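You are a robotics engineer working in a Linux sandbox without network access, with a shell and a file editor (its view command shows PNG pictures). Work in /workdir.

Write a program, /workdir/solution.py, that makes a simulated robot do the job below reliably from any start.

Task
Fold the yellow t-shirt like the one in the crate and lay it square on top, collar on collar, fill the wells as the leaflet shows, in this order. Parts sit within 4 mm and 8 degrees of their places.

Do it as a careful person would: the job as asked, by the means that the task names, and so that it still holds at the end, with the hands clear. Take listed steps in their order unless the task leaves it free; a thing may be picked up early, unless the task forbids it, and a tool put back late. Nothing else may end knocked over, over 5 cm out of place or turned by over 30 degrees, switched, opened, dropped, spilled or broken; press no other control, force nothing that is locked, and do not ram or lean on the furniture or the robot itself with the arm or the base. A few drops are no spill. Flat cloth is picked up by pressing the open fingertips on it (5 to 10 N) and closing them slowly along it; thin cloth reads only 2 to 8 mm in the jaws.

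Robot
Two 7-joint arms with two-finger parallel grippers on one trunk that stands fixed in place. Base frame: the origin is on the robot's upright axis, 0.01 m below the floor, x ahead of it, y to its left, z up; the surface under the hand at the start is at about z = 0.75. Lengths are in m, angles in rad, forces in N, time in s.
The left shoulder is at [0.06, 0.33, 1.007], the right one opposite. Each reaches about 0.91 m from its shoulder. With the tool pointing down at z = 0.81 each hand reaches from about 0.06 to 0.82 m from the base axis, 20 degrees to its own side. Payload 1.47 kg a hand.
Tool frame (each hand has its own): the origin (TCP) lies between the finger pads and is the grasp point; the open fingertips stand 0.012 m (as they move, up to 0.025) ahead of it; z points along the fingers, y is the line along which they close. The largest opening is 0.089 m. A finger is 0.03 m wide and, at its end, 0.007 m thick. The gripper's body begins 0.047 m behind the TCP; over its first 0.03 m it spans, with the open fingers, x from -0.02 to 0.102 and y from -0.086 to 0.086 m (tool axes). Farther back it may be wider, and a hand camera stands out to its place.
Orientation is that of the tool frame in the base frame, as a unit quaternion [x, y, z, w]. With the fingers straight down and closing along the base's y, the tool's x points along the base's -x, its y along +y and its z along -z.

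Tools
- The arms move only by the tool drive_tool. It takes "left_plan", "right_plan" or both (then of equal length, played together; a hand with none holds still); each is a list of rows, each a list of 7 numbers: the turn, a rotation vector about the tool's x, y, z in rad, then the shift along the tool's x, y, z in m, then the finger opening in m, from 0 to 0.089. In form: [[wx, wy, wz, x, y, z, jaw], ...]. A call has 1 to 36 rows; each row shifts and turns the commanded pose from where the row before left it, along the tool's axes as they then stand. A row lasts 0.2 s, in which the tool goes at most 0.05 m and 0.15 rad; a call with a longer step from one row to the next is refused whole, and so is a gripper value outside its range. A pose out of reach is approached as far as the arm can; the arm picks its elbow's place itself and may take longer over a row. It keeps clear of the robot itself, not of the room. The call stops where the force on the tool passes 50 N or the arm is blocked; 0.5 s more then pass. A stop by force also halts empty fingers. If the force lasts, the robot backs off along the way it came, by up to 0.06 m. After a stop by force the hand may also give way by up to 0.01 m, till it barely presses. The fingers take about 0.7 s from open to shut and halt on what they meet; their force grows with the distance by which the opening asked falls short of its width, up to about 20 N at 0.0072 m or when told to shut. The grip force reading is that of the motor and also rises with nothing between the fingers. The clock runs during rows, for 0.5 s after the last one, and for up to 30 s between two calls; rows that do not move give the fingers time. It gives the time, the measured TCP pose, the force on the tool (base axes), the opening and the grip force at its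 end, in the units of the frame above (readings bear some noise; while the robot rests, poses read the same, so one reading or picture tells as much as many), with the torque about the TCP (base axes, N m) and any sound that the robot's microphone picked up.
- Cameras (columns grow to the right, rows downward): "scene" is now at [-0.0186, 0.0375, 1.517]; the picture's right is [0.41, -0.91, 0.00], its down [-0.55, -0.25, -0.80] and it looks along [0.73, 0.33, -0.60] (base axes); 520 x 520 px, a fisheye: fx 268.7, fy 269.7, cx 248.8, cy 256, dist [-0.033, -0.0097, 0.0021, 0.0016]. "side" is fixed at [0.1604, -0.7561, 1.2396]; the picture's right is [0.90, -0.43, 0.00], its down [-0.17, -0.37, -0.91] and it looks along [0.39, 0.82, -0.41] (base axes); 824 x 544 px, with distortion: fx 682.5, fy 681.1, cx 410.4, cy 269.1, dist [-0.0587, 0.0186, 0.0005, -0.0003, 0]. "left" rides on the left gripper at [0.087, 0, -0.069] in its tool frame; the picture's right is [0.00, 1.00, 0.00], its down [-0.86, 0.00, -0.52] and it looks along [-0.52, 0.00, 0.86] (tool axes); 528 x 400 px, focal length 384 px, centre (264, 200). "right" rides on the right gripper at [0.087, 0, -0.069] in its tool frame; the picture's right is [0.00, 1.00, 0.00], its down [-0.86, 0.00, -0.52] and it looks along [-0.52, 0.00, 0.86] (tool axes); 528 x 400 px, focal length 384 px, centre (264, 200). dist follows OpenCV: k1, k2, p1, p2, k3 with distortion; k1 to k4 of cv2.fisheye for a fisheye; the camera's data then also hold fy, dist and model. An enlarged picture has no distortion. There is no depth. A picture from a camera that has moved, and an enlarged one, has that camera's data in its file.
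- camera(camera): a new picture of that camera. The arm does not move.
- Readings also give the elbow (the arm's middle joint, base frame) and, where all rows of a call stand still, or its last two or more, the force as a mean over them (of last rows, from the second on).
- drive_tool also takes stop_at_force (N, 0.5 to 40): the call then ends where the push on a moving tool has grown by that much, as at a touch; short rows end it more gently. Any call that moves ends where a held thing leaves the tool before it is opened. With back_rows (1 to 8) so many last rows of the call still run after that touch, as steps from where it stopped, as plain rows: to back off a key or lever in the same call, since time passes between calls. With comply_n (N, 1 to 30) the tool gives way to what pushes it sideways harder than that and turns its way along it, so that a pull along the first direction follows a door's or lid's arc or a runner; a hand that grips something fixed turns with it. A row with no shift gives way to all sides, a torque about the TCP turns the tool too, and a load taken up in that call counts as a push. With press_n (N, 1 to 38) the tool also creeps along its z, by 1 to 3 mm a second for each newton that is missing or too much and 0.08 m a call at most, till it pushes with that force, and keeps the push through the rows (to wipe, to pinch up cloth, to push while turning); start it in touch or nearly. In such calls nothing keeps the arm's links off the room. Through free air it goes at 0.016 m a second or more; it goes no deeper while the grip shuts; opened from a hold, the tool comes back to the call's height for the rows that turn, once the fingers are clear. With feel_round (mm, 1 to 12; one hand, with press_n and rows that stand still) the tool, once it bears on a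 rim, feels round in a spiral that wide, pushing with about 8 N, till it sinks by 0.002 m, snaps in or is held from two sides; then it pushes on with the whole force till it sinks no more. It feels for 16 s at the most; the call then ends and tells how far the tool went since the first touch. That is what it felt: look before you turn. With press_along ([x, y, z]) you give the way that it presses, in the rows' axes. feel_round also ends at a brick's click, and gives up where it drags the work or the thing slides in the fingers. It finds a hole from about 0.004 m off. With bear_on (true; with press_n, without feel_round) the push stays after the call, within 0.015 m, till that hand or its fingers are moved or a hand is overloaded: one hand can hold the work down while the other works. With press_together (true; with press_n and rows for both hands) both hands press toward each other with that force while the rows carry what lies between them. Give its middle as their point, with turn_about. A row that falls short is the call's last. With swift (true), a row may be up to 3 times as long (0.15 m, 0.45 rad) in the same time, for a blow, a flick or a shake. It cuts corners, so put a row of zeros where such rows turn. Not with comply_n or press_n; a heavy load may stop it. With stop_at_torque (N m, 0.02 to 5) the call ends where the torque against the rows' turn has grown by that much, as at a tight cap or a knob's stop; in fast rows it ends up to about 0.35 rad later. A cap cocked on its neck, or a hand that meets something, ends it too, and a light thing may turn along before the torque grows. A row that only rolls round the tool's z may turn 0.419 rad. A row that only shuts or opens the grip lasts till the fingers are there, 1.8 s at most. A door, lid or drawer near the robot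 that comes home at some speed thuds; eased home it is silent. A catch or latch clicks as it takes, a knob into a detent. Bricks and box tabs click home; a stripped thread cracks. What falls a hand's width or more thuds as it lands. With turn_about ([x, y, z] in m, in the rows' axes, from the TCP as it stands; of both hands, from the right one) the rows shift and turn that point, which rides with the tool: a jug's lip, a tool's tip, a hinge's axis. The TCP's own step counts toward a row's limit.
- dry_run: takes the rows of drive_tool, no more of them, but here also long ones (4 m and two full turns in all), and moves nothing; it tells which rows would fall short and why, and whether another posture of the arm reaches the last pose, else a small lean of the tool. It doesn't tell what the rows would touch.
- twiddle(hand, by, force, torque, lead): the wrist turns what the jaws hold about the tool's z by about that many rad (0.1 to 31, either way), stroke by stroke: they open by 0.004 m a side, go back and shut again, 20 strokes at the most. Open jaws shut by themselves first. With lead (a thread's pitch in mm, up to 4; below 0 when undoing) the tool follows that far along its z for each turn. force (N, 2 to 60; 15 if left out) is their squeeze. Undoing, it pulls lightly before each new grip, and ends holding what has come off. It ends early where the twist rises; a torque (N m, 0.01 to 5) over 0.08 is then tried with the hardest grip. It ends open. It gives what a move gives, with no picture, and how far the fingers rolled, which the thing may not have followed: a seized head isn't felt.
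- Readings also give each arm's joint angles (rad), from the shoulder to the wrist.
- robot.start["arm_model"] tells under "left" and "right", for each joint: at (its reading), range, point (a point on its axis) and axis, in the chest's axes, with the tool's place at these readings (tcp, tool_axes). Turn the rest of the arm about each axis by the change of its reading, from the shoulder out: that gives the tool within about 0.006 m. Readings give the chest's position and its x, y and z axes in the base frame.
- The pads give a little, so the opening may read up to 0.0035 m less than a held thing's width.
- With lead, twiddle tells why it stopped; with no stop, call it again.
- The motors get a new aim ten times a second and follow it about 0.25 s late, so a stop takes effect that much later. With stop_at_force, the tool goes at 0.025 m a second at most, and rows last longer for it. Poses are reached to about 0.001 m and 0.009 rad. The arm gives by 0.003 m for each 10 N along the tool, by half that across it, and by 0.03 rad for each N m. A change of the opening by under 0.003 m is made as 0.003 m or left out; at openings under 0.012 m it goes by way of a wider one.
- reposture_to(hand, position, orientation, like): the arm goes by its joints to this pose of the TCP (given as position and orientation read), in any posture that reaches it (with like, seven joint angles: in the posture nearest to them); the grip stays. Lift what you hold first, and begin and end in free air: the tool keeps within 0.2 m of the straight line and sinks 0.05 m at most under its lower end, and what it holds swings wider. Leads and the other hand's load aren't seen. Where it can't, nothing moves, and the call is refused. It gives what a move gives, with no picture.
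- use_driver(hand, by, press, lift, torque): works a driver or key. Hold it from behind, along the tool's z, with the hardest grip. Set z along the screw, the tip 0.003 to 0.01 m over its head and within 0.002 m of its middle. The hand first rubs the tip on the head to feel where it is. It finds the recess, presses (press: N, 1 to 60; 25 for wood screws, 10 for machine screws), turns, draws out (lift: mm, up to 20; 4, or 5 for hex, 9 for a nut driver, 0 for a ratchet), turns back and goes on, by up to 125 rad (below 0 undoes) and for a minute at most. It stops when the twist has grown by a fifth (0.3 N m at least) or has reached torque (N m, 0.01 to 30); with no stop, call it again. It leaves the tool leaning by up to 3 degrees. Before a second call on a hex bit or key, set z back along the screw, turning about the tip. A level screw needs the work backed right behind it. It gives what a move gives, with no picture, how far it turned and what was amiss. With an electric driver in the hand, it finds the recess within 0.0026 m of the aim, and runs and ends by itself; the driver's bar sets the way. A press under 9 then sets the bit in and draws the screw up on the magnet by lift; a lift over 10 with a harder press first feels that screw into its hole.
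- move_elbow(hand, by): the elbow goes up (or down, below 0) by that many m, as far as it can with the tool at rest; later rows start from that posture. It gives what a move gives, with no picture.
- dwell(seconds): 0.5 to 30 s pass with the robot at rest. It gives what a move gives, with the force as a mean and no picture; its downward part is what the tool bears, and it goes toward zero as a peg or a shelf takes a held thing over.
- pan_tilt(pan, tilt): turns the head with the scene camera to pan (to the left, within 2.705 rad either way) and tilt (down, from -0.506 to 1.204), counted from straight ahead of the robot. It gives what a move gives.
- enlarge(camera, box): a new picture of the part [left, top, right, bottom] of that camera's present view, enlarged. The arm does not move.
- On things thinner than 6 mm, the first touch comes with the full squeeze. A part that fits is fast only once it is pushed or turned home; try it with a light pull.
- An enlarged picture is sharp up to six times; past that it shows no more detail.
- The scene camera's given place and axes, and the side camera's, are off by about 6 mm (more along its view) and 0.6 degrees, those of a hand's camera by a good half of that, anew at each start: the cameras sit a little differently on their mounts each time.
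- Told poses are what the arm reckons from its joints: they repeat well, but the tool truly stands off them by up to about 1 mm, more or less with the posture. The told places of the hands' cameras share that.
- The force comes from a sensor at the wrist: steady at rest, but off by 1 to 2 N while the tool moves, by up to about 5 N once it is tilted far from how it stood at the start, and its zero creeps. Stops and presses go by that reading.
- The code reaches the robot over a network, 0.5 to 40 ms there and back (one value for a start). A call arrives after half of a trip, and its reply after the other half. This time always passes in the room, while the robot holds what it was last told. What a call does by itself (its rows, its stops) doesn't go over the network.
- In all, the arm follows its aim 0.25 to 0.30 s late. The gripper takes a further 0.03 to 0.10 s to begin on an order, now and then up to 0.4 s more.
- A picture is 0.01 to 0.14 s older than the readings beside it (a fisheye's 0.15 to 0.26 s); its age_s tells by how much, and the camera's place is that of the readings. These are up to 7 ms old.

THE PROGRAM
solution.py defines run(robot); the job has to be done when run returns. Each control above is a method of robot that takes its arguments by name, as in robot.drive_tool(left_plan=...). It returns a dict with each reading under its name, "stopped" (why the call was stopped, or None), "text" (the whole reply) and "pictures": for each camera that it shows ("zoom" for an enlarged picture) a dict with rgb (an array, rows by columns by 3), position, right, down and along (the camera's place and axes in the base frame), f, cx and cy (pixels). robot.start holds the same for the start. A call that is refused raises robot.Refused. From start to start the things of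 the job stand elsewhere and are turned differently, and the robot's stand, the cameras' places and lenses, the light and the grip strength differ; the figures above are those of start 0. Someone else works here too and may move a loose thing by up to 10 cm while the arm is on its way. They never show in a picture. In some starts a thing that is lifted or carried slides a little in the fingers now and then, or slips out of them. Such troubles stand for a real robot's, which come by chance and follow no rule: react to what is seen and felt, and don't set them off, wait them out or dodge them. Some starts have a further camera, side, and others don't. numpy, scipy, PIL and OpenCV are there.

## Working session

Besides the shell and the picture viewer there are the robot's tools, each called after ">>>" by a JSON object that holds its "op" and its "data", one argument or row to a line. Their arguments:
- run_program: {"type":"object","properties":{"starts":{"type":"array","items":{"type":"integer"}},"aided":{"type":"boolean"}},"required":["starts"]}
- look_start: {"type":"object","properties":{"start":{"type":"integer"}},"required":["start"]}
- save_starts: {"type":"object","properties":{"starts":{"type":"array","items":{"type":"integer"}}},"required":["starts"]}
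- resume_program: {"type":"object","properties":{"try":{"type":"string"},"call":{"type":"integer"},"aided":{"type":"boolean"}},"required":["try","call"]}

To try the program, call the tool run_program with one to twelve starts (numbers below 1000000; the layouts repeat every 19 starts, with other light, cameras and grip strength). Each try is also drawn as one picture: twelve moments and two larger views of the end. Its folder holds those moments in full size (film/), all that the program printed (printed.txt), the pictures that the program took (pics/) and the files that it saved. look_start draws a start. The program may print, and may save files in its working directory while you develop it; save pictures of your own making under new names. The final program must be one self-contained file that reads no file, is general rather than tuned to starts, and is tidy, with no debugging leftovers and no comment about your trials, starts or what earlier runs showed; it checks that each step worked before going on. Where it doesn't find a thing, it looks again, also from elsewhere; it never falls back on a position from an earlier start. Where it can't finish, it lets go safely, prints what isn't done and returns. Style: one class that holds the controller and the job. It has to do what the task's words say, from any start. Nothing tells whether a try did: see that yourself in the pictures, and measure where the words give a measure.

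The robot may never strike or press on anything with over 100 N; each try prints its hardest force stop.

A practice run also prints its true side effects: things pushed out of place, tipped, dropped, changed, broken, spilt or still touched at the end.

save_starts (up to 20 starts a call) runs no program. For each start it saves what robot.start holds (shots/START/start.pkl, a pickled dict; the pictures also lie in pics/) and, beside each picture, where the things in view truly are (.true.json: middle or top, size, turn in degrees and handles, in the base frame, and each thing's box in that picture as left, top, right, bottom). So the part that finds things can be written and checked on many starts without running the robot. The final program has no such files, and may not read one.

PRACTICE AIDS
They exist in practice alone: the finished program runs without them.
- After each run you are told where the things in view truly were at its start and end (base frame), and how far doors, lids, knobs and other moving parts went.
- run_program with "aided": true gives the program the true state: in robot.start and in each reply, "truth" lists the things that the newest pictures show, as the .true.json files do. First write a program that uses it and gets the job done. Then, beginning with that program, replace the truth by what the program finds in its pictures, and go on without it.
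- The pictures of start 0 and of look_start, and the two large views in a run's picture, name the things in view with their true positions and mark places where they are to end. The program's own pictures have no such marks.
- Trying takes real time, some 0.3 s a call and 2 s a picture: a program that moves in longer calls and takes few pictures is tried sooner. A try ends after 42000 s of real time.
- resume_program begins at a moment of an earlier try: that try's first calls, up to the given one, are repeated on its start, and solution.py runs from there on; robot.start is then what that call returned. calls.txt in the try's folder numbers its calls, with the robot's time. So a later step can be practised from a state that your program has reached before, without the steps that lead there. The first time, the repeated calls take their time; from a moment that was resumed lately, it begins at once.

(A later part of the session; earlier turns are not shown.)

View /workdir/tmp/a.png

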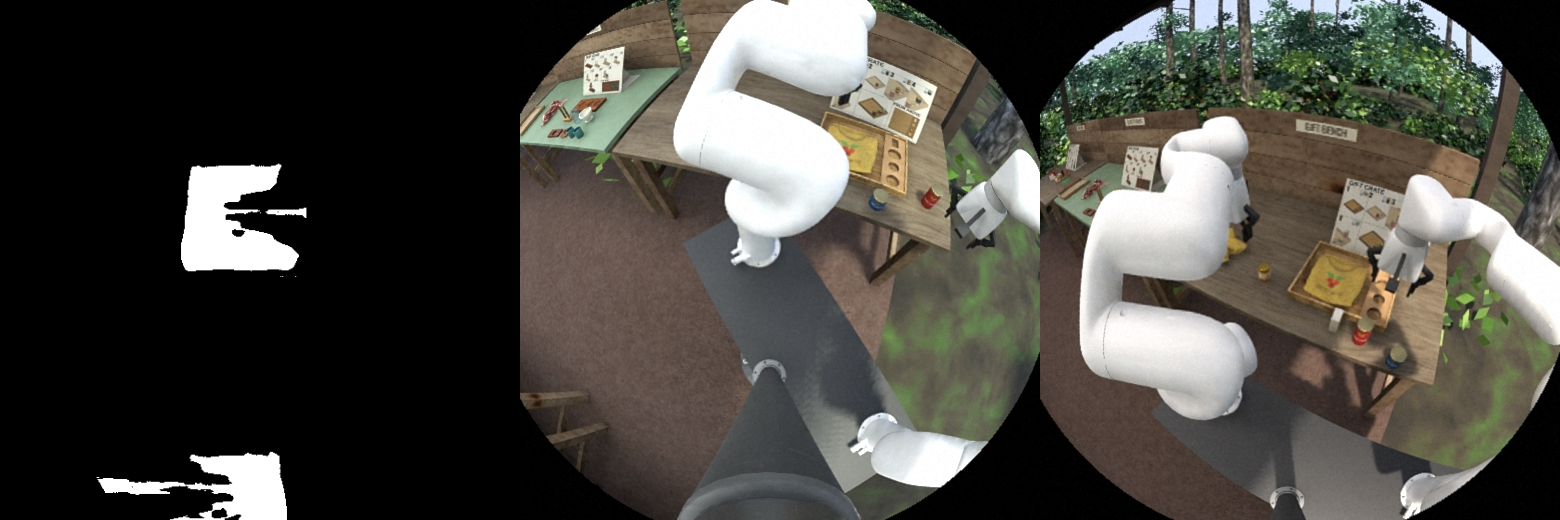

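```bash
cd /workdir && ls && wc -l src/*.py && cat src/00_head.py src/05_util.py src/06_shapes.py src/10_motion.py
```

```text
dev
mk.sh
pics
runs
shots
solution.py
src
start0
tmp
   37 src/00_head.py
   76 src/05_util.py
   24 src/06_shapes.py
  267 src/10_motion.py
   74 src/20_see.py
   45 src/22_cal.py
   76 src/24_fit.py
  210 src/30_parts.py
  105 src/40_clothsee.py
  216 src/45_cloth.py
   51 src/60_job.py
 1181 total
"""Pack a gift crate: fold a t-shirt onto the one in the crate, then stand four parts in their wells."""
from collections import namedtuple
from itertools import islice

import cv2
import numpy as np
from scipy.ndimage import binary_fill_holes
from scipy.optimize import least_squares, minimize
from scipy.spatial.transform import Rotation

HANDS = ('left', 'right')
SIDE = dict(left=1, right=-1)
UP = np.array([0.0, 0.0, 1.0])
WIDE = 0.089                                # largest opening of the jaws
LENS = np.array([0.087, 0.0, -0.069])       # hand camera in the tool frame
LENS_TILT = 0.543                           # lean of the tool at which its camera looks straight down
WRIST = 0.247                               # from the wrist to the TCP
WRIST_REACH = 0.632                         # usable distance from shoulder to wrist

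CRATE = (0.0, 0.0, 0.311, 0.371)            # shapes in the crate's frame: x away from the robot, y to the left
CRATE_INSIDE = (0.0, 0.0, 0.295, 0.355)
RIM, STRIP, FLOOR = 0.036, 0.027, 0.008     # heights of the crate's rim, the top of its wells and its floor
PILE, PILE_TOP = (0.0, 0.05, 0.244, 0.215), 0.029
HEM = 0.470                                 # depth on the bench at which the spread shirt has its hem
CELL = 0.002                                # grid on which cloth is mapped

# In the leaflet's order: footprint, outline of the top, height, colour of the side, and the well.
Part = namedtuple('Part', 'size top height colour well')
PARTS = {'coffee tin': Part((0.052,), (0.052,), 0.095, 'red', (-0.1085, -0.1306, 0.054)),
         'honey jar': Part((0.044,), (0.0385,), 0.065, 'amber', (-0.036, -0.1306, 0.046)),
         'nut tin': Part((0.056,), (0.056,), 0.056, 'blue', (0.0362, -0.1306, 0.058)),
         'soap carton': Part((0.05, 0.028), (0.05, 0.028), 0.07, 'white', (0.1093, -0.1306, 0.052, 0.03))}

# The left half of the shirt's outline when it lies flat, from the middle of its hem, with the collar toward the robot.
SHIRT = np.array([(0, 0), (0, 0.175), (-0.283, 0.17), (-0.27, 0.207), (-0.36, 0.265), (-0.472, 0.053), (-0.458, 0)])




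def unit(v):
    v = np.asarray(v, float)
    return v / max(np.linalg.norm(v), 1e-9)


def norm(v):
    return np.linalg.norm(v, axis=-1)


def heading(v):
    return float(np.arctan2(v[1], v[0]))


def ray(angle):
    return np.stack([np.cos(angle), np.sin(angle)], -1)


def wrap(angle, period=2 * np.pi):
    return (angle + period / 2) % period - period / 2


def at(xy, z):
    """Points of the plane, set at height z."""
    xy = np.asarray(xy, float)
    return np.concatenate([xy, np.broadcast_to(np.asarray(z, float)[..., None], xy.shape[:-1] + (1,))], -1)


def outward(frame, points):
    """Points given in a plane frame (x, y, turn), in the frame around it."""
    c, s = ray(frame[2])
    return np.asarray(points, float) @ np.array([[c, s], [-s, c]]) + frame[:2]


def inward(frame, points):
    c, s = ray(frame[2])
    return (np.asarray(points, float) - frame[:2]) @ np.array([[c, -s], [s, c]])


def tilt(lean, toward):
    """The turn that swings something pointing down toward the given heading."""
    return Rotation.from_rotvec(lean * np.array([np.sin(toward), -np.cos(toward), 0.0]))


def tool(yaw, lean=0.0, toward=None):
    """Fingers down with the camera side toward yaw, then leaning toward yaw or another heading."""
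    return tilt(lean, yaw if toward is None else toward) * Rotation.from_euler('xz', [np.pi, yaw])


def grid(low, high, cell):
    """Points of a rectangle of the plane, as an array of x by y by 2."""
    return np.stack(np.meshgrid(*[np.arange(a, b, cell) for a, b in zip(low, high)], indexing='ij'), -1)


def disc(radius):
    return cv2.getStructuringElement(cv2.MORPH_ELLIPSE, (2 * radius + 1,) * 2)


def blobs(mask):
    """The connected pieces of a mask, largest first."""
    count, labels, stats, _ = cv2.connectedComponentsWithStats(mask.astype(np.uint8))
    return [labels == i for i in sorted(range(1, count), key=lambda i: -stats[i, cv2.CC_STAT_AREA])[:12]]


def colours(rgb):
    """Masks of the colours that matter here. In the sun, yellow is clipped in red and green."""
    r, g, b = np.moveaxis(rgb.astype(np.float32) + 4, -1, 0)
    return dict(yellow=((b < 0.68 * g) & (g > 0.72 * r) & (g < 1.06 * r) & (g > 35)) | ((g > 250) & (b < 0.85 * g)),
                red=(r > 1.45 * g) & (r > 1.45 * b) & (g < 1.3 * b) & (r > 35),
                amber=(b < 0.72 * g) & (g < 1.02 * r) & (r > 35),
                green=(g > 1.06 * r) & (g > 1.2 * b) & (g > 35),
                blue=(b > 1.3 * r) & (b > 1.1 * g) & (b > 25),
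                white=(b > 0.78 * r) & (b < 1.3 * r) & (g > 60))


def outline(*shapes):
    """Points and normals' headings along circles (x, y, diameter) and rectangles (x, y, length, width)."""
    points, normals = [], []
    for x, y, *size in shapes:
        if len(size) == 1:
            angles = np.linspace(0, 2 * np.pi, 48, endpoint=False)
            points.append([x, y] + size[0] / 2 * ray(angles))
        else:
            angles = np.repeat(np.arange(4) * np.pi / 2, 12)
            along = np.tile(np.linspace(-0.88, 0.88, 12), 4)[:, None] * ray(angles + np.pi / 2)
            points.append([x, y] + (ray(angles) + along) * size / 2)
        normals.append(angles)
    return np.concatenate(points), np.concatenate(normals)


def beyond(frame, size, points):
    """How far points lie outside a circle or rectangle of this size; below 0 inside it."""
    points = inward(frame, points)
    if len(size) == 1:
        return norm(points) - size[0] / 2
    out = abs(points) - np.divide(size, 2)
    return norm(np.maximum(out, 0)) + np.minimum(out.max(-1), 0)




class Packer:
    """Controller and job. Once the bench is found, x runs from its front edge to the back,
    y from the crate's left wall to the left and z from its top upward."""

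    def __init__(self, robot):
        self.robot = robot
        self.last = robot.start
        self.model = robot.start.get('arm_model')
        self.origin = np.array([0.0, 0.0, 0.745])
        self.axes = Rotation.identity()
        self.jaw = {h: WIDE for h in HANDS}
        self.holding = set()
        self.parked = set(HANDS)
        self.mount = {h: np.zeros(6) for h in HANDS}
        self.crate = None
        self.bench = grid([-0.02, -0.3], [0.6, 0.82], CELL)
        self.shots = []
        self.cloth = None
        self.parts = {}
        self.done = []

    # ------------------------------------------------------------------ moving

    def note(self, *words):
        print('[%.0f]' % self.last['time'], *[np.round(w, 4) if isinstance(w, (np.ndarray, float, np.floating)) else w for w in words], flush=True)

    def local(self, point):
        return self.axes.inv().apply(np.asarray(point, float) - self.origin)

    def pose(self, h):
        return self.local(self.last[h + '_position']), self.axes.inv() * Rotation.from_quat(self.last[h + '_orientation'])

    def width(self, h):
        return self.last[h + '_grip_width']

    def load(self, h):
        return self.last[h + '_wrist_force'][2]

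    def shoulder(self, h):
        return self.local([0.06, 0.33 if h == 'left' else -0.33, 1.007])

    def bearing(self, h, point):
        return heading(np.asarray(point)[:2] - self.shoulder(h)[:2])

    def distance(self, h, point):
        return float(norm(np.asarray(point)[:2] - self.shoulder(h)[:2]))

    def stretch(self, h, p, R):
        """How far the wrist is from the shoulder with the tool at this pose."""
        z = R.apply(UP)
        v = p - WRIST * z - self.shoulder(h)
        return float(np.hypot(v @ z, norm(v - (v @ z) * z) - 0.076))

    @staticmethod
    def tip(jaw):
        """How far the fingertips stand ahead of the TCP at this opening."""
        return np.sqrt(0.055 ** 2 - (jaw / 2 - 0.009) ** 2) - 0.030

    def fingertips(self, h):
        p, R = self.pose(h)
        return p + R.apply(UP * self.tip(self.jaw[h]))

    def tips_at(self, xy, z, R, jaw):
        """The way point that has the fingertips over xy, their lowest corner at height z."""
        low = abs(R.apply([0.015, 0, 0])[2]) + abs(R.apply([0, jaw / 2 + 0.004, 0])[2])
        return at(xy, z + low) - R.apply(UP * self.tip(jaw)), R, jaw

    def over(self, h, xy, z, yaw, jaw=0.0, lean=0.0):
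        """Like tips_at, with the tool leaning away from the shoulder as much as the reach asks for."""
        yaw = np.clip(yaw, self.bearing(h, xy) - 2.8, self.bearing(h, xy) + 2.8)
        for lean in np.arange(lean, 1.7, 0.03):
            way = self.tips_at(xy, z, tool(yaw, lean, self.bearing(h, xy)), jaw)
            if self.stretch(h, *way[:2]) < WRIST_REACH - 0.006 or lean > 1.0 + 2.5 * z:
                break
        return way

    def yaw(self, h):
        """Heading of the tool's camera side, counted so that it lies within the wrist's turn."""
        p, R = self.pose(h)
        return self.yaw_of(h, p, R)

    def yaw_of(self, h, p, R):
        q = R.as_quat()
        return self.bearing(h, p) + wrap(2 * np.arctan2(q[1], q[0]) - self.bearing(h, p))

    def rows(self, ways, step, turn):
        """Rows of drive_tool that lead through way points (position, orientation, opening)."""
        now = {h: (*self.pose(h), self.jaw[h]) for h in ways}
        rows = {h: [] for h in ways}
        for goals in zip(*ways.values()):
            goals = dict(zip(ways, goals))
            spin = {h: (now[h][1].inv() * goals[h][1]).as_rotvec() for h in ways}
            n = int(max(max(norm(goals[h][0] - now[h][0]) / step, norm(spin[h]) / turn) for h in ways)) + 1
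            for h in ways:
                (p, R, jaw), (q, _, opening) = now[h], goals[h]
                for i in range(n):
                    shift = (R * Rotation.from_rotvec(spin[h] * i / n)).inv().apply((q - p) / n)
                    gap = np.clip(jaw + (opening - jaw) * (i + 1) / n, 0, WIDE)
                    rows[h].append([float(x) for x in (*spin[h] / n, *shift, gap)])
            now = goals
        return rows

    def move(self, ways, step=0.048, rest=0, slack=0.02, **options):
        """Drive through way points, {hand: [way, ...]}. Tells whether a stop that was asked for ended it.
        Raises RuntimeError where something held is lost, or the arm is stopped otherwise or falls short."""
        swift = step > 0.05
        if swift:
            options['swift'] = True
        rows = self.rows(ways, step, 0.4 if swift else 0.148)
        for h in ways:
            rows[h] += [[0.0] * 6 + rows[h][-1][6:]] * rest
        for first in range(0, len(rows[h]), 36):
            plans = {h + '_plan': rows[h][first:first + 36] for h in ways}
            self.last = self.robot.drive_tool(**plans, **options)
            self.jaw.update({h: plans[h + '_plan'][-1][6] for h in ways})
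            why = self.last['stopped']
            if not why:
                continue
            if 'left the tool' in why and not self.holding & set(ways):
                return self.move({h: w[-1:] for h, w in ways.items()}, step, rest, slack, **options)
            if 'asked' in why:
                return True
            raise RuntimeError(why)
        if not all(self.arrived(h, ways[h][-1]) for h in ways):
            self.last = self.robot.dwell(seconds=0.5)
        for h in ways:
            if norm(self.pose(h)[0] - ways[h][-1][0]) > slack:
                self.note('SHORT', h, ways[h][-1][0], self.pose(h)[0], self.last[h + '_joint angles'])
                raise RuntimeError('the %s arm falls short' % h)
        return False

    def go(self, h, *ways, **options):
        return self.move({h: list(ways)}, **options)

    def shifted(self, h, by, jaw=None):
        p, R = self.pose(h)
        return p + by, R, self.jaw[h] if jaw is None else jaw

    def arrived(self, h, way, within=0.004):
        p, R = self.pose(h)
        return norm(p - way[0]) < within and (R.inv() * way[1]).magnitude() < 0.06

    def posture(self, h, way):
        """Joint angles that reach a way point with the elbow up and the forearm hardly rolled."""
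        arm = self.model[h]
        goal = self.axes.apply(way[0]) + self.origin - self.last['chest position']

        def misses(angles):
            p, R = np.array(arm['tcp']), Rotation.from_matrix(np.transpose(arm['tool_axes']))
            for point, axis, by in reversed(list(zip(arm['point'], arm['axis'], angles - arm['at']))):
                turn = Rotation.from_rotvec(by * unit(axis))
                p, R = point + turn.apply(p - point), turn * R
            return [*p - goal, *0.3 * ((self.axes * way[1]).inv() * R).as_rotvec(), 0.01 * angles[2], 0.006 * angles[4]]

        swing, roll = heading(goal - arm['point'][0]), self.bearing(h, way[0]) - self.yaw_of(h, *way[:2])
        guess = [-SIDE[h] * swing, 0.2, 0, 1.6, 0, 0.8, -SIDE[h] * np.clip(roll, -3, 3)]
        return least_squares(misses, guess, bounds=np.transpose(arm['range']), max_nfev=15).x

    def swing(self, h, way):
        """Go toward a way point by the joints wherever a straight move would twist the arm out of its posture."""
        now, like = self.last[h + '_joint angles'], self.posture(h, way)
        if (min(abs(now[1]), abs(like[1])) > 0.25 and now[1] * like[1] > 0
                and max(abs(now[k] - like[k]) for k in (2, 4)) < 0.9 and abs(now[6] - like[6]) < 4):
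            return
        try:
            self.last = self.robot.reposture_to(hand=h, position=(self.axes.apply(way[0]) + self.origin).tolist(),
                                                orientation=(self.axes * way[1]).as_quat().tolist(), like=like.tolist())
        except self.robot.Refused as e:
            self.note('REFUSED', h, e, now, like)
            return
        if self.last['stopped']:
            raise RuntimeError(self.last['stopped'])

    def travel(self, goals, clear=0.17, slack=0.008):
        """Take hands through free air to {hand: way}: up to a clear height, across, and down.
        A hand that has nothing to do is first put aside."""
        for h in set(HANDS) - set(goals) - self.parked - self.holding:
            self.park(h)
        self.parked -= set(goals)
        self.glide(goals, clear)
        if slack < np.inf and not all(self.arrived(h, goal) for h, goal in goals.items()):
            self.move({h: [goal] for h, goal in goals.items()}, rest=1, slack=slack)

    def glide(self, goals, clear=0.17):
        low = {h: [self.shifted(h, UP * (clear - self.pose(h)[0][2]))] for h in goals if self.pose(h)[0][2] < clear - 0.01}
        if low:
            self.move(low, 0.1, slack=0.05)
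        ways = {}
        for h, (q, S, jaw) in goals.items():
            top = at(q[:2], max(q[2], clear))
            self.swing(h, (at(q[:2], max(q[2], 0.18)), S))
            p, R = self.pose(h)
            a, b = self.yaw(h), self.yaw_of(h, q, S)
            leans = [(X * tool(y).inv()).as_rotvec() for X, y in ((R, a), (S, b))]
            middle = Rotation.from_rotvec(np.mean(leans, 0)) * tool((a + b) / 2)
            ways[h] = [((p + top) / 2, middle, jaw), (top, S, jaw), (q, S, jaw)]
        self.move(ways, 0.13, slack=np.inf)

    def rest_pose(self, h):
        out = SIDE[h] * 0.5 - self.axes.as_rotvec()[2]
        return at(self.shoulder(h)[:2] + 0.36 * ray(out), 0.33), tool(out, 0.2), WIDE

    def park(self, *hands):
        self.glide({h: self.rest_pose(h) for h in hands})
        self.parked |= set(hands)

    # ------------------------------------------------------------------ pictures

    def picture(self, h):
        """A picture of a hand's camera, with what is needed to project into it."""
        shot = self.robot.camera(camera=h)['pictures'][h]
        return dict(hand=h, rgb=np.ascontiguousarray(shot['rgb']), f=shot['f'], position=np.array(shot['position']),
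                    centre=np.array([shot['cx'], shot['cy']]) - 0.5,
                    axes=np.array([shot['right'], shot['down'], shot['along']]).T)

    def camera(self, shot):
        """Place and axes of a picture's camera, corrected for how it sits on its mount."""
        mount = self.mount[shot['hand']]
        axes = self.axes.inv().as_matrix() @ shot['axes'] @ Rotation.from_rotvec(mount[3:]).as_matrix()
        return self.local(shot['position'] + shot['axes'] @ mount[:3]), axes

    def project(self, shot, points):
        eye, axes = self.camera(shot)
        v = (points - eye) @ axes
        return (shot['f'] * v[..., :2] / np.maximum(v[..., 2:], 1e-3) + shot['centre']).astype(np.float32)

    def sight(self, shot, pixels):
        """The camera's place and the directions in which it sees these pixels."""
        eye, axes = self.camera(shot)
        v = at((pixels - shot['centre']) / shot['f'], 1.0) @ axes.T
        return eye, v / norm(v)[..., None]

    @staticmethod
    def unhidden(shot):
        """1 where the open fingers do not cover the picture."""
        seen = np.ones(shot['rgb'].shape[:2], np.float32)
        finger = np.array([[1.2, 0.8], [1.2, 0.6], [0.60, 0.10], [0.38, 0.10], [0.30, 0.34], [0.36, 0.8]])
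        for side in (1, -1):
            cv2.fillPoly(seen, [(finger * [side, 1] * shot['f'] + shot['centre']).astype(np.int32)], 0)
        return seen

    def sample(self, shot, image, points):
        """What an image made from this picture holds at a 2-D array of points."""
        return cv2.remap(image, self.project(shot, points), None, cv2.INTER_LINEAR)

    def view_pose(self, h, point, distance, yaw, slant):
        """The pose that looks at a point from as near to this slant as the arm allows."""
        for slant in sorted(np.arange(-0.3, 1.2, 0.02), key=lambda s: abs(s - slant)):
            swing = tilt(slant, self.bearing(h, point))
            R = swing * tool(yaw, LENS_TILT)
            p = point + swing.apply(UP * distance) - R.apply(LENS)
            ahead = (p - R.apply(UP * WRIST) - self.shoulder(h))[:2] @ ray(self.bearing(h, point))
            if ahead > 0.16 and self.stretch(h, p, R) < WRIST_REACH - 0.015:
                break
        return p, R, WIDE

    def look(self, h, xy, distance, turn=0.0, slant=0.0, z=0.0):
        """Take a picture of a place, the camera's side turned by so much from straight away from the shoulder."""
        way = self.view_pose(h, at(xy, z), distance, self.bearing(h, xy) + turn, slant)
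        self.travel({h: way}, slack=np.inf)
        self.go(h, self.shifted(h, 0))
        return self.picture(h)

    def nearer(self, xy):
        return min(HANDS, key=lambda h: self.distance(h, xy))
```

```bash
cd /workdir && cat src/40_clothsee.py
```

```text
    # ------------------------------------------------------------------ seeing the shirt

    def cloth_in(self, shots, XY, z):
        """Mask of the largest piece of shirt that the pictures show on a grid at height z."""
        votes, count = 0.0, 0.0
        for shot in shots:
            tint = colours(cv2.GaussianBlur(shot['rgb'], (0, 0), 0.8))
            seen = self.sample(shot, self.unhidden(shot), at(XY, z)) > 0.99
            votes = votes + seen * self.sample(shot, tint['yellow'].astype(np.float32), at(XY, z))
            count = count + seen
        mask = (votes > 0.6 * count) & (XY[..., 0] > 0)
        mask &= beyond(self.crate, CRATE[2:], XY) > 0.012 if z < PILE_TOP else True
        pieces = blobs(cv2.morphologyEx(mask.astype(np.uint8), cv2.MORPH_OPEN, disc(1)))
        if not pieces or pieces[0].sum() * CELL ** 2 < 0.012:
            raise RuntimeError('the shirt is nowhere in sight')
        return binary_fill_holes(pieces[0])

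    def observe(self, middle, distance=0.6):
        """Map the shirt on the bench from two sides. Gives the points that it covers."""
        aims = [np.add(middle, [0, side * 0.2 * distance]) for side in (1, -1)]
        self.shots = [self.look('left', aim, distance, -self.bearing('left', aim)) for aim in aims]
        self.cloth = self.cloth_in(self.shots, self.bench, 0.005)
        return self.bench[self.cloth]

    def print_shows(self, point):
        """Whether the head sees the shirt's print near a point."""
        point = self.axes.apply(point) + self.origin
        way = point - [0, 0, 1.52]
        self.robot.pan_tilt(pan=heading(way), tilt=float(np.arctan2(-way[2], norm(way[:2]))))
        shot = self.robot.enlarge(camera='scene', box=[205, 205, 305, 305])['pictures']['zoom']
        v = np.array([shot['right'], shot['down'], shot['along']]) @ (point - shot['position'])
        tint = colours(cv2.GaussianBlur(shot['rgb'], (0, 0), 1.5))
        near = norm((np.argwhere(tint['red'] | tint['green'])[:, ::-1] - [shot['cx'], shot['cy']]) * v[2] / shot['f'] - v[:2]) < 0.07
        self.note('print', near.sum() * (v[2] / shot['f']) ** 2 * 1e4)
        return near.sum() * (v[2] / shot['f']) ** 2 > 0.0001

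    def find_hem(self, limit):
        """The frame of the strip's hem, as the hands see it beyond a depth while they hold the shoulders over it."""
        self.shots = [self.picture(h) for h in HANDS]
        mask = np.max([self.sample(shot, colours(cv2.GaussianBlur(shot['rgb'], (0, 0), 1.5))['yellow'].astype(np.uint8),
                                   at(self.bench, 0.012)) for shot in self.shots], 0)
        pieces = blobs(mask & (self.bench[..., 0] > limit) & (beyond(self.crate, CRATE[2:], self.bench) > 0.012))
        pieces = [piece for piece in pieces if piece.sum() * CELL ** 2 > 0.0005]
        if not pieces:
            raise RuntimeError('the hem does not show')
        cloth = self.bench[np.any(pieces, 0)]
        ys = cloth[:, 1].mean() + np.linspace(-0.05, 0.05, 11)
        slope = np.polyfit(ys, [np.max(cloth[:, 0] * (abs(cloth[:, 1] - y) < 0.005)) for y in ys], 1)[0]
        frame = at(cloth.mean(0), np.clip(-0.7 * slope, -0.25, 0.25))
        x, y = inward(frame, cloth).T
        end = np.percentile(x, 98)
        return at(outward(frame, [end, np.percentile(y[x > end - 0.05], [1, 99]).mean()]), frame[2])

    def outside(self, points):
        """How far points lie outside the shirt as it was last mapped; below 0 inside it."""
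        out, inside = (cv2.distanceTransform(m.astype(np.uint8), cv2.DIST_L2, 5) for m in (~self.cloth, self.cloth))
        index = ((points - self.bench[0, 0]) / CELL).astype(np.float32)
        return CELL * cv2.remap(out - inside, index[None, :, ::-1], None, cv2.INTER_LINEAR, borderMode=cv2.BORDER_REPLICATE)[0]

    def fit_shirt(self):
        """The frame of the spread shirt, and how far its body and its top are from lying flat."""
        half = np.concatenate([np.linspace(a, b, int(norm(b - a) / 0.01), endpoint=False) for a, b in zip(SHIRT, SHIRT[1:])])
        edge = np.concatenate([half, half * [1, -1]])
        body = edge[:, 0] > -0.24
        cloth = self.bench[self.cloth]
        hem = np.percentile(cloth[:, 0], 99)
        start = np.array([hem, cloth[cloth[:, 0] > hem - 0.2, 1].mean(), 0.0])
        frame = least_squares(lambda x: self.outside(outward(start + x - 1, edge[body])), np.ones(3),
                              loss='soft_l1', f_scale=0.003, diff_step=0.003).x - 1 + start
        off = abs(self.outside(outward(frame, edge)))
        return frame, np.percentile(off[body], 95), np.percentile(off[~body], 90)

    @staticmethod
    def corner(cloth, tip, inset):
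        """Where and with what heading of the tool to pinch a corner of the cloth."""
        out = unit(tip - cloth[norm(cloth - tip) < 0.05].mean(0))
        return tip - inset * out, wrap(heading(out) + np.pi / 2, np.pi)

    @staticmethod
    def loose_end(cloth):
        """Where and how to pinch the end that sticks farthest out of a heap."""
        out = cloth - cloth.mean(0)
        tip = cloth[np.argmax(norm(out) + 0.3 * out[:, 1])]
        lobe = norm(cloth - tip) < 0.06
        way = ray(heading(out[lobe & (norm(out) > norm(out[lobe]).max() - 0.024)].mean(0)) - 0.06)
        return cloth.mean(0) + way * ((out[lobe] @ way).max() - 0.013), wrap(heading(way) + np.pi / 2, np.pi)

    def fan_tips(self, cloth):
        """Where and how to pinch the apex of the fanned shirt and the end of its nearest long lobe."""
        apex = cloth[cloth[:, 1].argmax()]
        away, angle = norm(cloth - apex), np.arctan2(cloth[:, 0] - apex[0], apex[1] - cloth[:, 1])
        nearest = angle[away > min(0.495, away.max() - 0.035)].min()
        cuff = cloth[np.argmax(away * (angle < nearest + 0.07))]
        return dict(left=self.corner(cloth, apex, 0.008), right=self.corner(cloth, cuff, 0.008))

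    @staticmethod
    def box(cloth):
        """Frame and size of the smallest rectangle round the cloth that lies roughly along the bench's axes."""
        boxes = []
        for turn in np.arange(-0.5, 0.5, 0.01):
            low, high = np.percentile(inward(np.array([0, 0, turn]), cloth), [0.5, 99.5], axis=0)
            boxes.append((np.prod(high - low), turn, outward(np.array([0, 0, turn]), (low + high) / 2), high - low))
        _, turn, middle, size = min(boxes)
        return at(middle, turn), size
```

```bash
cd /workdir && cat src/45_cloth.py
```

```text
    # ------------------------------------------------------------------ handling the shirt

    def level_way(self, h, places, z, yaw, jaw, lean=0.0):
        """Heading and lean, near those asked, that put both fingertips evenly on each of the places."""
        options = sorted((abs(turn) + 1.5 * abs(other - lean), yaw + turn, other)
                         for turn in np.arange(-0.6, 0.61, 0.1) for other in np.arange(-0.3, 1.11, 0.05))
        for _, yaw, lean in options:
            if all(self.stretch(h, *self.tips_at(xy, z, tool(yaw, lean), jaw)[:2]) < WRIST_REACH for xy in places):
                return yaw, lean
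        raise RuntimeError('the shirt is out of reach')

    def touch(self, ways, force, clear=0.12):
        """Set fingertips down near way points, one hand after the other. Gives the way points that press with force."""
        self.travel({h: (p + UP * 0.018, R, jaw) for h, (p, R, jaw) in ways.items()}, clear)
        pressed = {}
        for h, (p, R, jaw) in ways.items():
            idle = self.load(h)
            self.go(h, (p - UP * 0.006, R, jaw), step=0.004, stop_at_force=3)
            pressed[h] = self.pose(h)[0] - UP * np.clip(force - self.load(h) + idle, -8, force) * 0.0003, R, jaw
            self.note('touch', h, self.pose(h)[0] - p, self.load(h) - idle)
        return pressed

    def pinch(self, grips, jaw=0.05, lean=0.0, z=0.0, force=5):
        """Pinch up cloth at {hand: (place, heading of the tool)}. Gives the headings used."""
        poses = {h: self.level_way(h, [xy], z, yaw, jaw, lean) for h, (xy, yaw) in grips.items()}
        ways = self.touch({h: self.tips_at(grips[h][0], z, tool(*poses[h]), jaw) for h in grips}, force)
        self.move({h: [(p, R, jaw), (p - R.apply(UP) * (self.tip(0) - self.tip(jaw)), R, 0.0)] for h, (p, R, _) in ways.items()})
        self.note('pinch', {h: (np.round(grips[h][0], 3).tolist(), np.round(poses[h], 2).tolist(), self.width(h)) for h in grips})
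        if min(map(self.width, grips)) < 0.0007:
            raise RuntimeError('the fingers have missed the cloth')
        self.holding |= set(grips)
        return {h: poses[h][0] for h in grips}

    def lead(self, ways, **options):
        """Move with cloth in the fingers, and check that it is still there."""
        self.move(ways, **options)
        self.note('lead', [(np.round(self.pose(h)[0] - ways[h][-1][0], 3).tolist(), self.width(h), np.round(self.last[h + '_joint angles'], 1).tolist()) for h in ways])
        if min(map(self.width, ways)) < 0.0004:
            raise RuntimeError('the cloth has slipped from the fingers')

    def let_go(self, *hands, jaw=0.03):
        self.holding -= set(hands)
        self.move({h: [self.shifted(h, UP * z, jaw) for z in (0.002, 0.004, 0.09)] for h in hands})

    def abreast(self, span, yaws, *stops):
        """Way points for both hands, span apart, at stops (frame of their middle, height, least lean)."""
        return {h: [self.over(h, outward(np.array(frame), [0, SIDE[h] * span / 2]), z, yaws[h], lean=lean)
                    for frame, z, lean in stops] for h in HANDS}

    def work_line(self):
        """Where across the bench the shirt is spread."""
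        return self.crate[1] + CRATE[3] / 2 + 0.31

    def fan_out(self, place, yaw, twist):
        """Lift the shirt by a tip till it hangs free, turn it, and lay it out toward the left."""
        yaw = self.pinch(dict(left=(place, yaw)), 0.06)['left']
        y, turned = self.work_line(), 0.2 + twist
        self.lead(dict(left=[self.over('left', xy, z, yaw + share * (turned - yaw)) for xy, z, share in (
            (place, 0.1, 0), ((place + [0.14, y]) / 2, 0.45, 0.3), ((0.08, y + 0.04), 0.58, 0.65), ((0.238, y - 0.21), 0.58, 1))]), rest=4)
        self.lead(dict(left=[self.over('left', xy, z, turned) for xy, z in (
            ((0.226, y + 0.03), 0.29), ((0.214, y + 0.27), 0.04), ((0.21, y + 0.35), 0.012))]), step=0.1)
        self.let_go('left')

    def spread(self, grips):
        """Take the shirt by both cuffs, stretch it, and lay it out toward the robot as far as the bench's edge."""
        yaws, y, square = self.pinch(grips), self.work_line(), dict(left=0.0, right=0.0)
        (left, _), (right, _) = (grips[h] for h in HANDS)
        ways = self.abreast(min(0.44, norm(left - right)), yaws, (at((left + right) / 2, heading(left - right) - np.pi / 2), 0.1, 0))
        self.lead({h: ways[h] + high for h, high in self.abreast(0.43, square, ((0.2, y, 0), 0.43, 0)).items()})
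        self.lead(self.abreast(0.53, square, ((0.2, y, 0), 0.43, 0)), stop_at_force=3)
        span = norm(self.fingertips('left') - self.fingertips('right')) - 0.015
        self.note('span', span)
        y -= np.clip(2 * (self.distance('right', (0.35, y - span / 2)) - 0.85), 0, 0.08)
        end = 0.03
        if self.print_shows(np.array([0.2, y, 0.38])):
            stops = ((end + 0.165, 0.18, 0.4), (end + 0.035, 0.05, 0.4), (end, 0.012, 0.3))
        else:
            stops = ((0.2, 0.22, 0.4), (0.0, 0.115, 0.2), (0.0, 0.05, 0.2), (self.V.get('back', 0.03), 0.012, 0.2))
        self.lead(self.abreast(span, square, ((0.385, y, 0), 0.4, 0)), rest=3, slack=0.04)
        self.lead(self.abreast(span, square, *(((x, y, 0), z, lean) for x, z, lean in ((0.375, 0.36, 0), *stops))))
        self.let_go(*HANDS)
        return len(stops) == 3

    def brush_open(self, frame):
        """Hold the shirt down with one hand and brush its turned-back top over the bench's edge with the other."""
        pin = outward(frame, [0.25 - frame[0], -0.09])
        bearing = self.bearing('right', pin)
        pin -= max(0.0, self.distance('right', pin) - 0.85) * ray(bearing)
        self.go('right', self.touch(dict(right=self.over('right', pin, 0.0, bearing, lean=0.8)), 5)['right'])
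        self.holding.add('right')
        for x, y in self.V.get('strokes'):
            start = outward(frame, [x - frame[0], y])
            start[0] -= max(0.0, 0.13 - inward(at(pin, bearing), start)[1]) / np.sin(bearing)
            end = np.array([-0.04, start[1] + 0.3 * y])
            ways = [self.tips_at(xy, z, tool(np.pi / 2), 0.0) for xy, z in ((start, 0.05), (start, self.V['z']), (end, self.V['z']))]
            self.travel(dict(left=ways[0]), 0.07)
            self.go('left', *ways[1:], step=0.025)
            self.snap('brush')
        self.holding.clear()
        self.move({h: [self.shifted(h, UP * 0.1)] for h in HANDS})

    def draw_in(self, frame):
        """Press open fingertips on the shirt near its hem and slide it square onto the bench."""
        place, goal = outward(frame, [-0.09, 0]), np.array([HEM - 0.09, max(frame[1], self.work_line() - 0.02)])
        yaw, lean = self.level_way('left', [place, goal], 0.0, 0.0, 0.085)
        way = self.touch(dict(left=self.tips_at(place, 0.0, tool(yaw + frame[2], lean), 0.085)), 7)['left']
        p, R, jaw = self.tips_at(goal, 0.0, tool(yaw, lean), 0.085)
        self.go('left', way, (at(p[:2], way[0][2]), R, jaw), step=0.015, rest=1)
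        self.go('left', self.shifted('left', UP * 0.15))

    def unfold(self):
        """Bring the shirt to lie flat on its face, with its collar toward the robot. Gives its frame."""
        y = self.work_line()
        cloth, twist, spread, flap = self.observe((0.22, y + 0.12)), -np.pi, False, False
        for _ in range(self.V.get('rounds', 10)):
            frame, body, top = self.fit_shirt()
            self.note('FIT', frame, body, top)
            if body < 0.02:
                if frame[0] < HEM - 0.05:
                    if flap:
                        self.brush_open(frame)
                    self.draw_in(frame)
                    cloth = self.observe((0.24, y))
                    frame, body, top = self.fit_shirt()
                    self.note('FIT', frame, body, top)
                if body < 0.015 and top < 0.03:
                    return frame
                grips = {h: self.corner(cloth, cloth[np.argmax(SIDE[h] * inward(frame, cloth)[:, 1])], 0.008) for h in HANDS}
            elif spread:
                yaw = self.pinch(dict(left=self.corner(cloth, cloth[np.argmax(cloth @ [1, -0.3])], 0.008)))['left']
                cuff = np.array([0.24, y - 0.2])
                self.lead(dict(left=[self.over('left', xy, z, yaw) for xy, z in ((self.fingertips('left')[:2], 0.04), (cuff, 0.04), (cuff, 0.012))]))
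                self.let_go('left')
                cloth = self.observe((0.22, y))
                tips = dict(left=cloth[cloth[:, 1].argmax()], right=cloth[np.argmin(norm(cloth - cuff - [0.02, -0.02]))])
                grips = {h: self.corner(cloth, tips[h], 0.008) for h in HANDS}
            else:
                self.fan_out(*self.loose_end(cloth), twist)
                twist = 0.0
                grips = self.fan_tips(self.observe((0.22, y + 0.08)))
            flap = self.spread(grips)
            spread = not spread
            cloth = self.observe((0.2, y))
        raise RuntimeError('the shirt does not come to lie flat')

    def fold_over(self, start, end, stroke):
        """Pinch the cloth's edge, lay it over in an arc and stroke it down."""
        self.pinch(dict(left=(start, wrap(heading(end - start) + np.pi / 2, np.pi))))
        R, top = self.pose('left')[1], 0.42 * norm(end - start)
        self.lead(dict(left=[self.tips_at(start + share * (end - start), 0.013 + rise * top, R, 0.0)
                             for share, rise in ((0.04, 0.25), (0.18, 0.65), (0.5, 1), (0.82, 0.5), (1, 0))]))
        if stroke:
            self.holding.clear()
            on = end + 0.035 * unit(end - start)
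            self.go('left', *(self.tips_at(xy, z, R, 0.024) for xy, z in ((end, 0.012), (end, 0.011), (on, 0.011), (on, 0.08))), step=0.03)
        else:
            self.let_go('left')

    def fold_sides(self, frame):
        for side in (1, -1):
            for part in ('cuff', 'hem')[::self.V['order']]:
                shirt = inward(frame, self.bench[self.cloth]) * [1, side]
                if part == 'cuff':
                    x = shirt[np.argmax(shirt @ [-0.3, 1]), 0] + 0.035
                    end, stroke = (-0.32, -0.008), self.V['stroke'] > 0
                else:
                    x = shirt[np.argmax(shirt @ [1, 1]), 0] - 0.025
                    x -= max(0.0, self.distance('left', outward(frame, [x, side * 0.17])) - 0.86)
                    end, stroke = (-0.035, 0.05), self.V['stroke'] > 1
                edge = shirt[abs(shirt[:, 0] - x) < 0.006, 1].max()
                self.fold_over(*outward(frame, [[x, side * (edge - 0.008)], [end[0], side * (end[1] + 0.015 * stroke * (part == 'hem'))]]), stroke)
                self.observe((0.24, frame[1]))

    def pinch_near_end(self, cloth, inset, depth, jaw):
        """Pinch both near corners of the cloth, so far from its sides and its end. Gives the hands' span and headings."""
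        frame, size = self.box(cloth)
        x, y = inward(frame, cloth).T
        across = y[abs(x + size[0] / 2 - 0.05) < 0.01]
        span, yaws = np.ptp(across) - 2 * inset, {h: SIDE[h] * np.pi / 2 for h in HANDS}
        lines = {h: across.mean() + SIDE[h] * span / 2 for h in HANDS}
        self.pinch({h: (outward(frame, [x[abs(y - lines[h] + SIDE[h] * 0.01) < 0.005].min() + depth, lines[h]]), frame[2] + yaws[h])
                    for h in HANDS}, jaw)
        return span, yaws

    def fold_in_half(self, cloth, y):
        """Take the strip by both shoulders, draw it back to line y, and lay the shoulders on the hem."""
        span, yaws = self.pinch_near_end(cloth, 0.018, 0.014, 0.06)
        self.lead({h: [self.shifted(h, UP * 0.025)] for h in HANDS})
        back = max(self.shoulder('left')[0] + 0.25, -0.16)
        self.lead(self.abreast(span, yaws, *(
            ((back + on, y, 0), z, 0) for on, z in ((0, 0.04), (0.035, 0.077), (0.13, 0.11), (0.31, 0.11)))), rest=1)
        hem = self.find_hem(back + 0.33)
        self.note('HEM', hem, back)
        self.snap('mid')
        yaws = {h: yaws[h] + hem[2] for h in HANDS}
        self.lead(self.abreast(span, yaws, *((at(outward(hem, [x, 0]), hem[2]), z, 0) for x, z in ((-0.045, 0.06), (-0.018, 0.02)))), step=0.04)
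        self.let_go(*HANDS)

    def lay_on_pile(self, cloth):
        """Take the folded shirt by the corners of its fold and lay it on the one in the crate, collar first."""
        frame, size = self.box(cloth)
        span, yaws = self.pinch_near_end(cloth, 0.03, 0.006, 0.05)
        pile, hang = at(outward(self.crate, PILE[:2]), self.crate[2]), size[0] - 0.03

        def stop(base, x, z):
            return at(outward(base, [size[0] / 2 + x, 0]), base[2]), z, 0.0

        high = hang + RIM + 0.03
        self.lead(self.abreast(span, yaws, stop(frame, -hang, 0.04), stop(frame, -0.5 * hang, high), stop(pile, -0.03, high), stop(pile, -0.01, high),
                               stop(pile, -0.005, high), *(stop(pile, -0.012 - back * hang, PILE_TOP + 0.012 + rise * hang)
                                 for back, rise in ((-0.02, 1), (0.2, 0.82), (0.6, 0.5), (0.95, 0.12), (1, 0)))), step=0.1)
        self.holding.clear()
        back = at(-ray(pile[2]), 0.0)
        self.move({h: [self.shifted(h, back * x + UP * z, 0.026) for x, z in ((0.005, 0.006), (0.01, 0.008), (0.045, 0.008), (0.045, 0.09))]
                   for h in HANDS}, 0.03)
```

```bash
cd /workdir && cat src/60_job.py dev/hooks.py dev/d3.py dev/d4.py dev/tail.py; cat mk.sh
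```

```text
    # ------------------------------------------------------------------ the job

    def withdraw(self):
        """Put down whatever is still held, open the hands and take them out of the way."""
        for h in set(HANDS) - self.parked:
            if h in self.holding and self.width(h) > self.jaw[h] + 0.0007:
                self.holding.discard(h)
                self.go(h, self.shifted(h, -UP * max(0.0, self.fingertips(h)[2] - 0.02)), stop_at_force=3)
            self.release(h, 0.014)
        self.park(*HANDS)

    def persist(self, step, *arguments, tries=4):
        """Do a step; where it goes wrong, withdraw, look at everything anew and try it again."""
        for left in reversed(range(tries)):
            try:
                return step(*arguments)
            except (RuntimeError, self.robot.Refused) as trouble:
                if not left:
                    raise
                print('Trying again:', trouble)
                self.withdraw()
                self.locate_crate()
                self.take_stock()

    def clear_bench(self, limit):
        """Move aside the parts that stand to the left of limit."""
        for name in sorted(self.parts, key=lambda name: self.parts[name][1]):
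            if self.parts[name][1] > limit:
                self.move_part(name, self.free_spot(name, limit))

    def fill(self, name):
        there = name not in self.parts or norm(self.parts[name][:2] - self.well(name)[:2]) < 0.02
        if not (there and self.sits(name)):
            self.move_part(name)
            if not self.sits(name):
                raise RuntimeError('the %s does not sit in its well' % name)
        self.done.append(name)
        self.parts[name] = self.well(name)

    def plan_transfer(self):
        """Where to fold the shirt in half and where to have the crate, so that both hands reach both places."""
        plans = []
        for y in self.work_line() + np.arange(-0.1, 0.11, 0.01):
            for shift in np.arange(0, y - 0.16 - self.crate[1] - CRATE[3] / 2, 0.01):
                crate = self.crate + [0, shift, 0]
                far = [self.distance(h, outward(crate, [0.1, PILE[1] + SIDE[h] * 0.1])) - 0.015 for h in HANDS]
                far += [self.distance('right', (0.25, y - 0.1)), 0.76]
                plans.append((max(far) + 0.02 * shift + 0.05 * abs(y - self.work_line()), y, shift))
        self.note('transfer', np.array(min(plans)))
        return min(plans)[1], self.crate + [0, min(plans)[2], 0]

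import os, pickle, time
START = int(os.getcwd().split('start')[-1].split('_')[0]) if 'start' in os.getcwd() else -1
class Dev(Packer):
    V = {}; count = 0; t0 = time.time()
    def snap(self, name):
        r = self.robot.camera(camera='scene'); self.count += 1
        cv2.imwrite('c%02d_%s.png' % (self.count, name), r['pictures']['scene']['rgb'][..., ::-1])
        self.tell(name, r)
        if name == 'mid': self.dump(name)
    def tell(self, name, r):
        for t in r.get('truth') or []:
            if t['name'] == 'yellow t-shirt':
                self.keys = self.local(t['own_corners'] + [t['neck']])
                self.note('TRUE', name, '%.0fmin' % ((time.time() - self.t0) / 60), np.round(1000 * self.keys).astype(int).tolist(), t['lies_open'], 'top', t['top_z'] - self.origin[2])
    def dump(self, name):
        pickle.dump({k: v for k, v in self.__dict__.items() if k not in ('robot', 'bench', 'last')}, open('o%02d_%s.pkl' % (self.count, name), 'wb'))
    def restore(self, f):
        self.__dict__.update(pickle.load(open('/workdir/runs/' + f, 'rb')))
        self.model = self.model or pickle.load(open('/workdir/shots/0/start.pkl', 'rb'))['arm_model']
    def observe(self, *a, **k):
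        P = super().observe(*a, **k); self.count += 1
        self.tell('obs', self.robot.camera(camera='left')); self.dump('obs')
        return P

def run(robot):
    b = Dev(robot); k = START % 12
    b.V = dict(strokes=[((0.16, 0), (0.11, 0.11), (0.1, -0.08)), ((0.1, 0.06), (0.1, -0.06), (0.1, 0))][k % 2], z=[0.006, 0.008][k // 6], back=[0.03, 0.08][k % 2], order=[1, -1][k // 2 % 2], stroke=k % 3, rounds=2); b.note(b.V)
    robot.pan_tilt(pan=0.4, tilt=0.85)
    b.survey(); b.take_stock()
    b.persist(b.clear_bench, -0.1)
    y = b.work_line()
    frame = b.unfold()
    b.fold_sides(frame)
    y2, goal = b.plan_transfer()
    b.fold_in_half(b.bench[b.cloth], y2)
    P = b.observe((0.16, y2), 0.45); b.note('BOX', *b.box(P))
    b.persist(b.slide_crate, goal); b.note(goal, b.crate)
    b.lay_on_pile(P)
    p = outward(b.crate, PILE[:2]); b.shots = [b.look('right', p + [0, s * 0.05], 0.42, 0, 0.25 + 0.25 * s) for s in (-1, 1)]; b.count += 1; b.tell('end', robot.camera(camera='right')); b.dump('end')

def run(robot):
    b = Dev(robot); k = START % 12
    b.restore('026_start%d/o13_obs.pkl' % START)
    b.lay_on_pile(b.bench[b.cloth])
    p = outward(b.crate, PILE[:2]); b.shots = [b.look('right', p + [0, s * 0.05], 0.5, 0, 0.2 + 0.2 * s) for s in (-1, 1)]; b.count += 1; b.tell('end', robot.camera(camera='right')); b.dump('end')
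_run = run
def run(robot):
    import sys, traceback
    out = sys.stdout
    sys.stdout = open('log.txt', 'w')
    try:
        _run(robot)
    except Exception:
        traceback.print_exc(file=sys.stdout); print(repr(sys.exc_info()[1]), file=out)
    finally:
        sys.stdout.close(); sys.stdout = out
cd /workdir; cat src/[0-9]*.py > dev/sol.py; cat dev/sol.py "$@" > solution.py; python3 -c "import solution"
```

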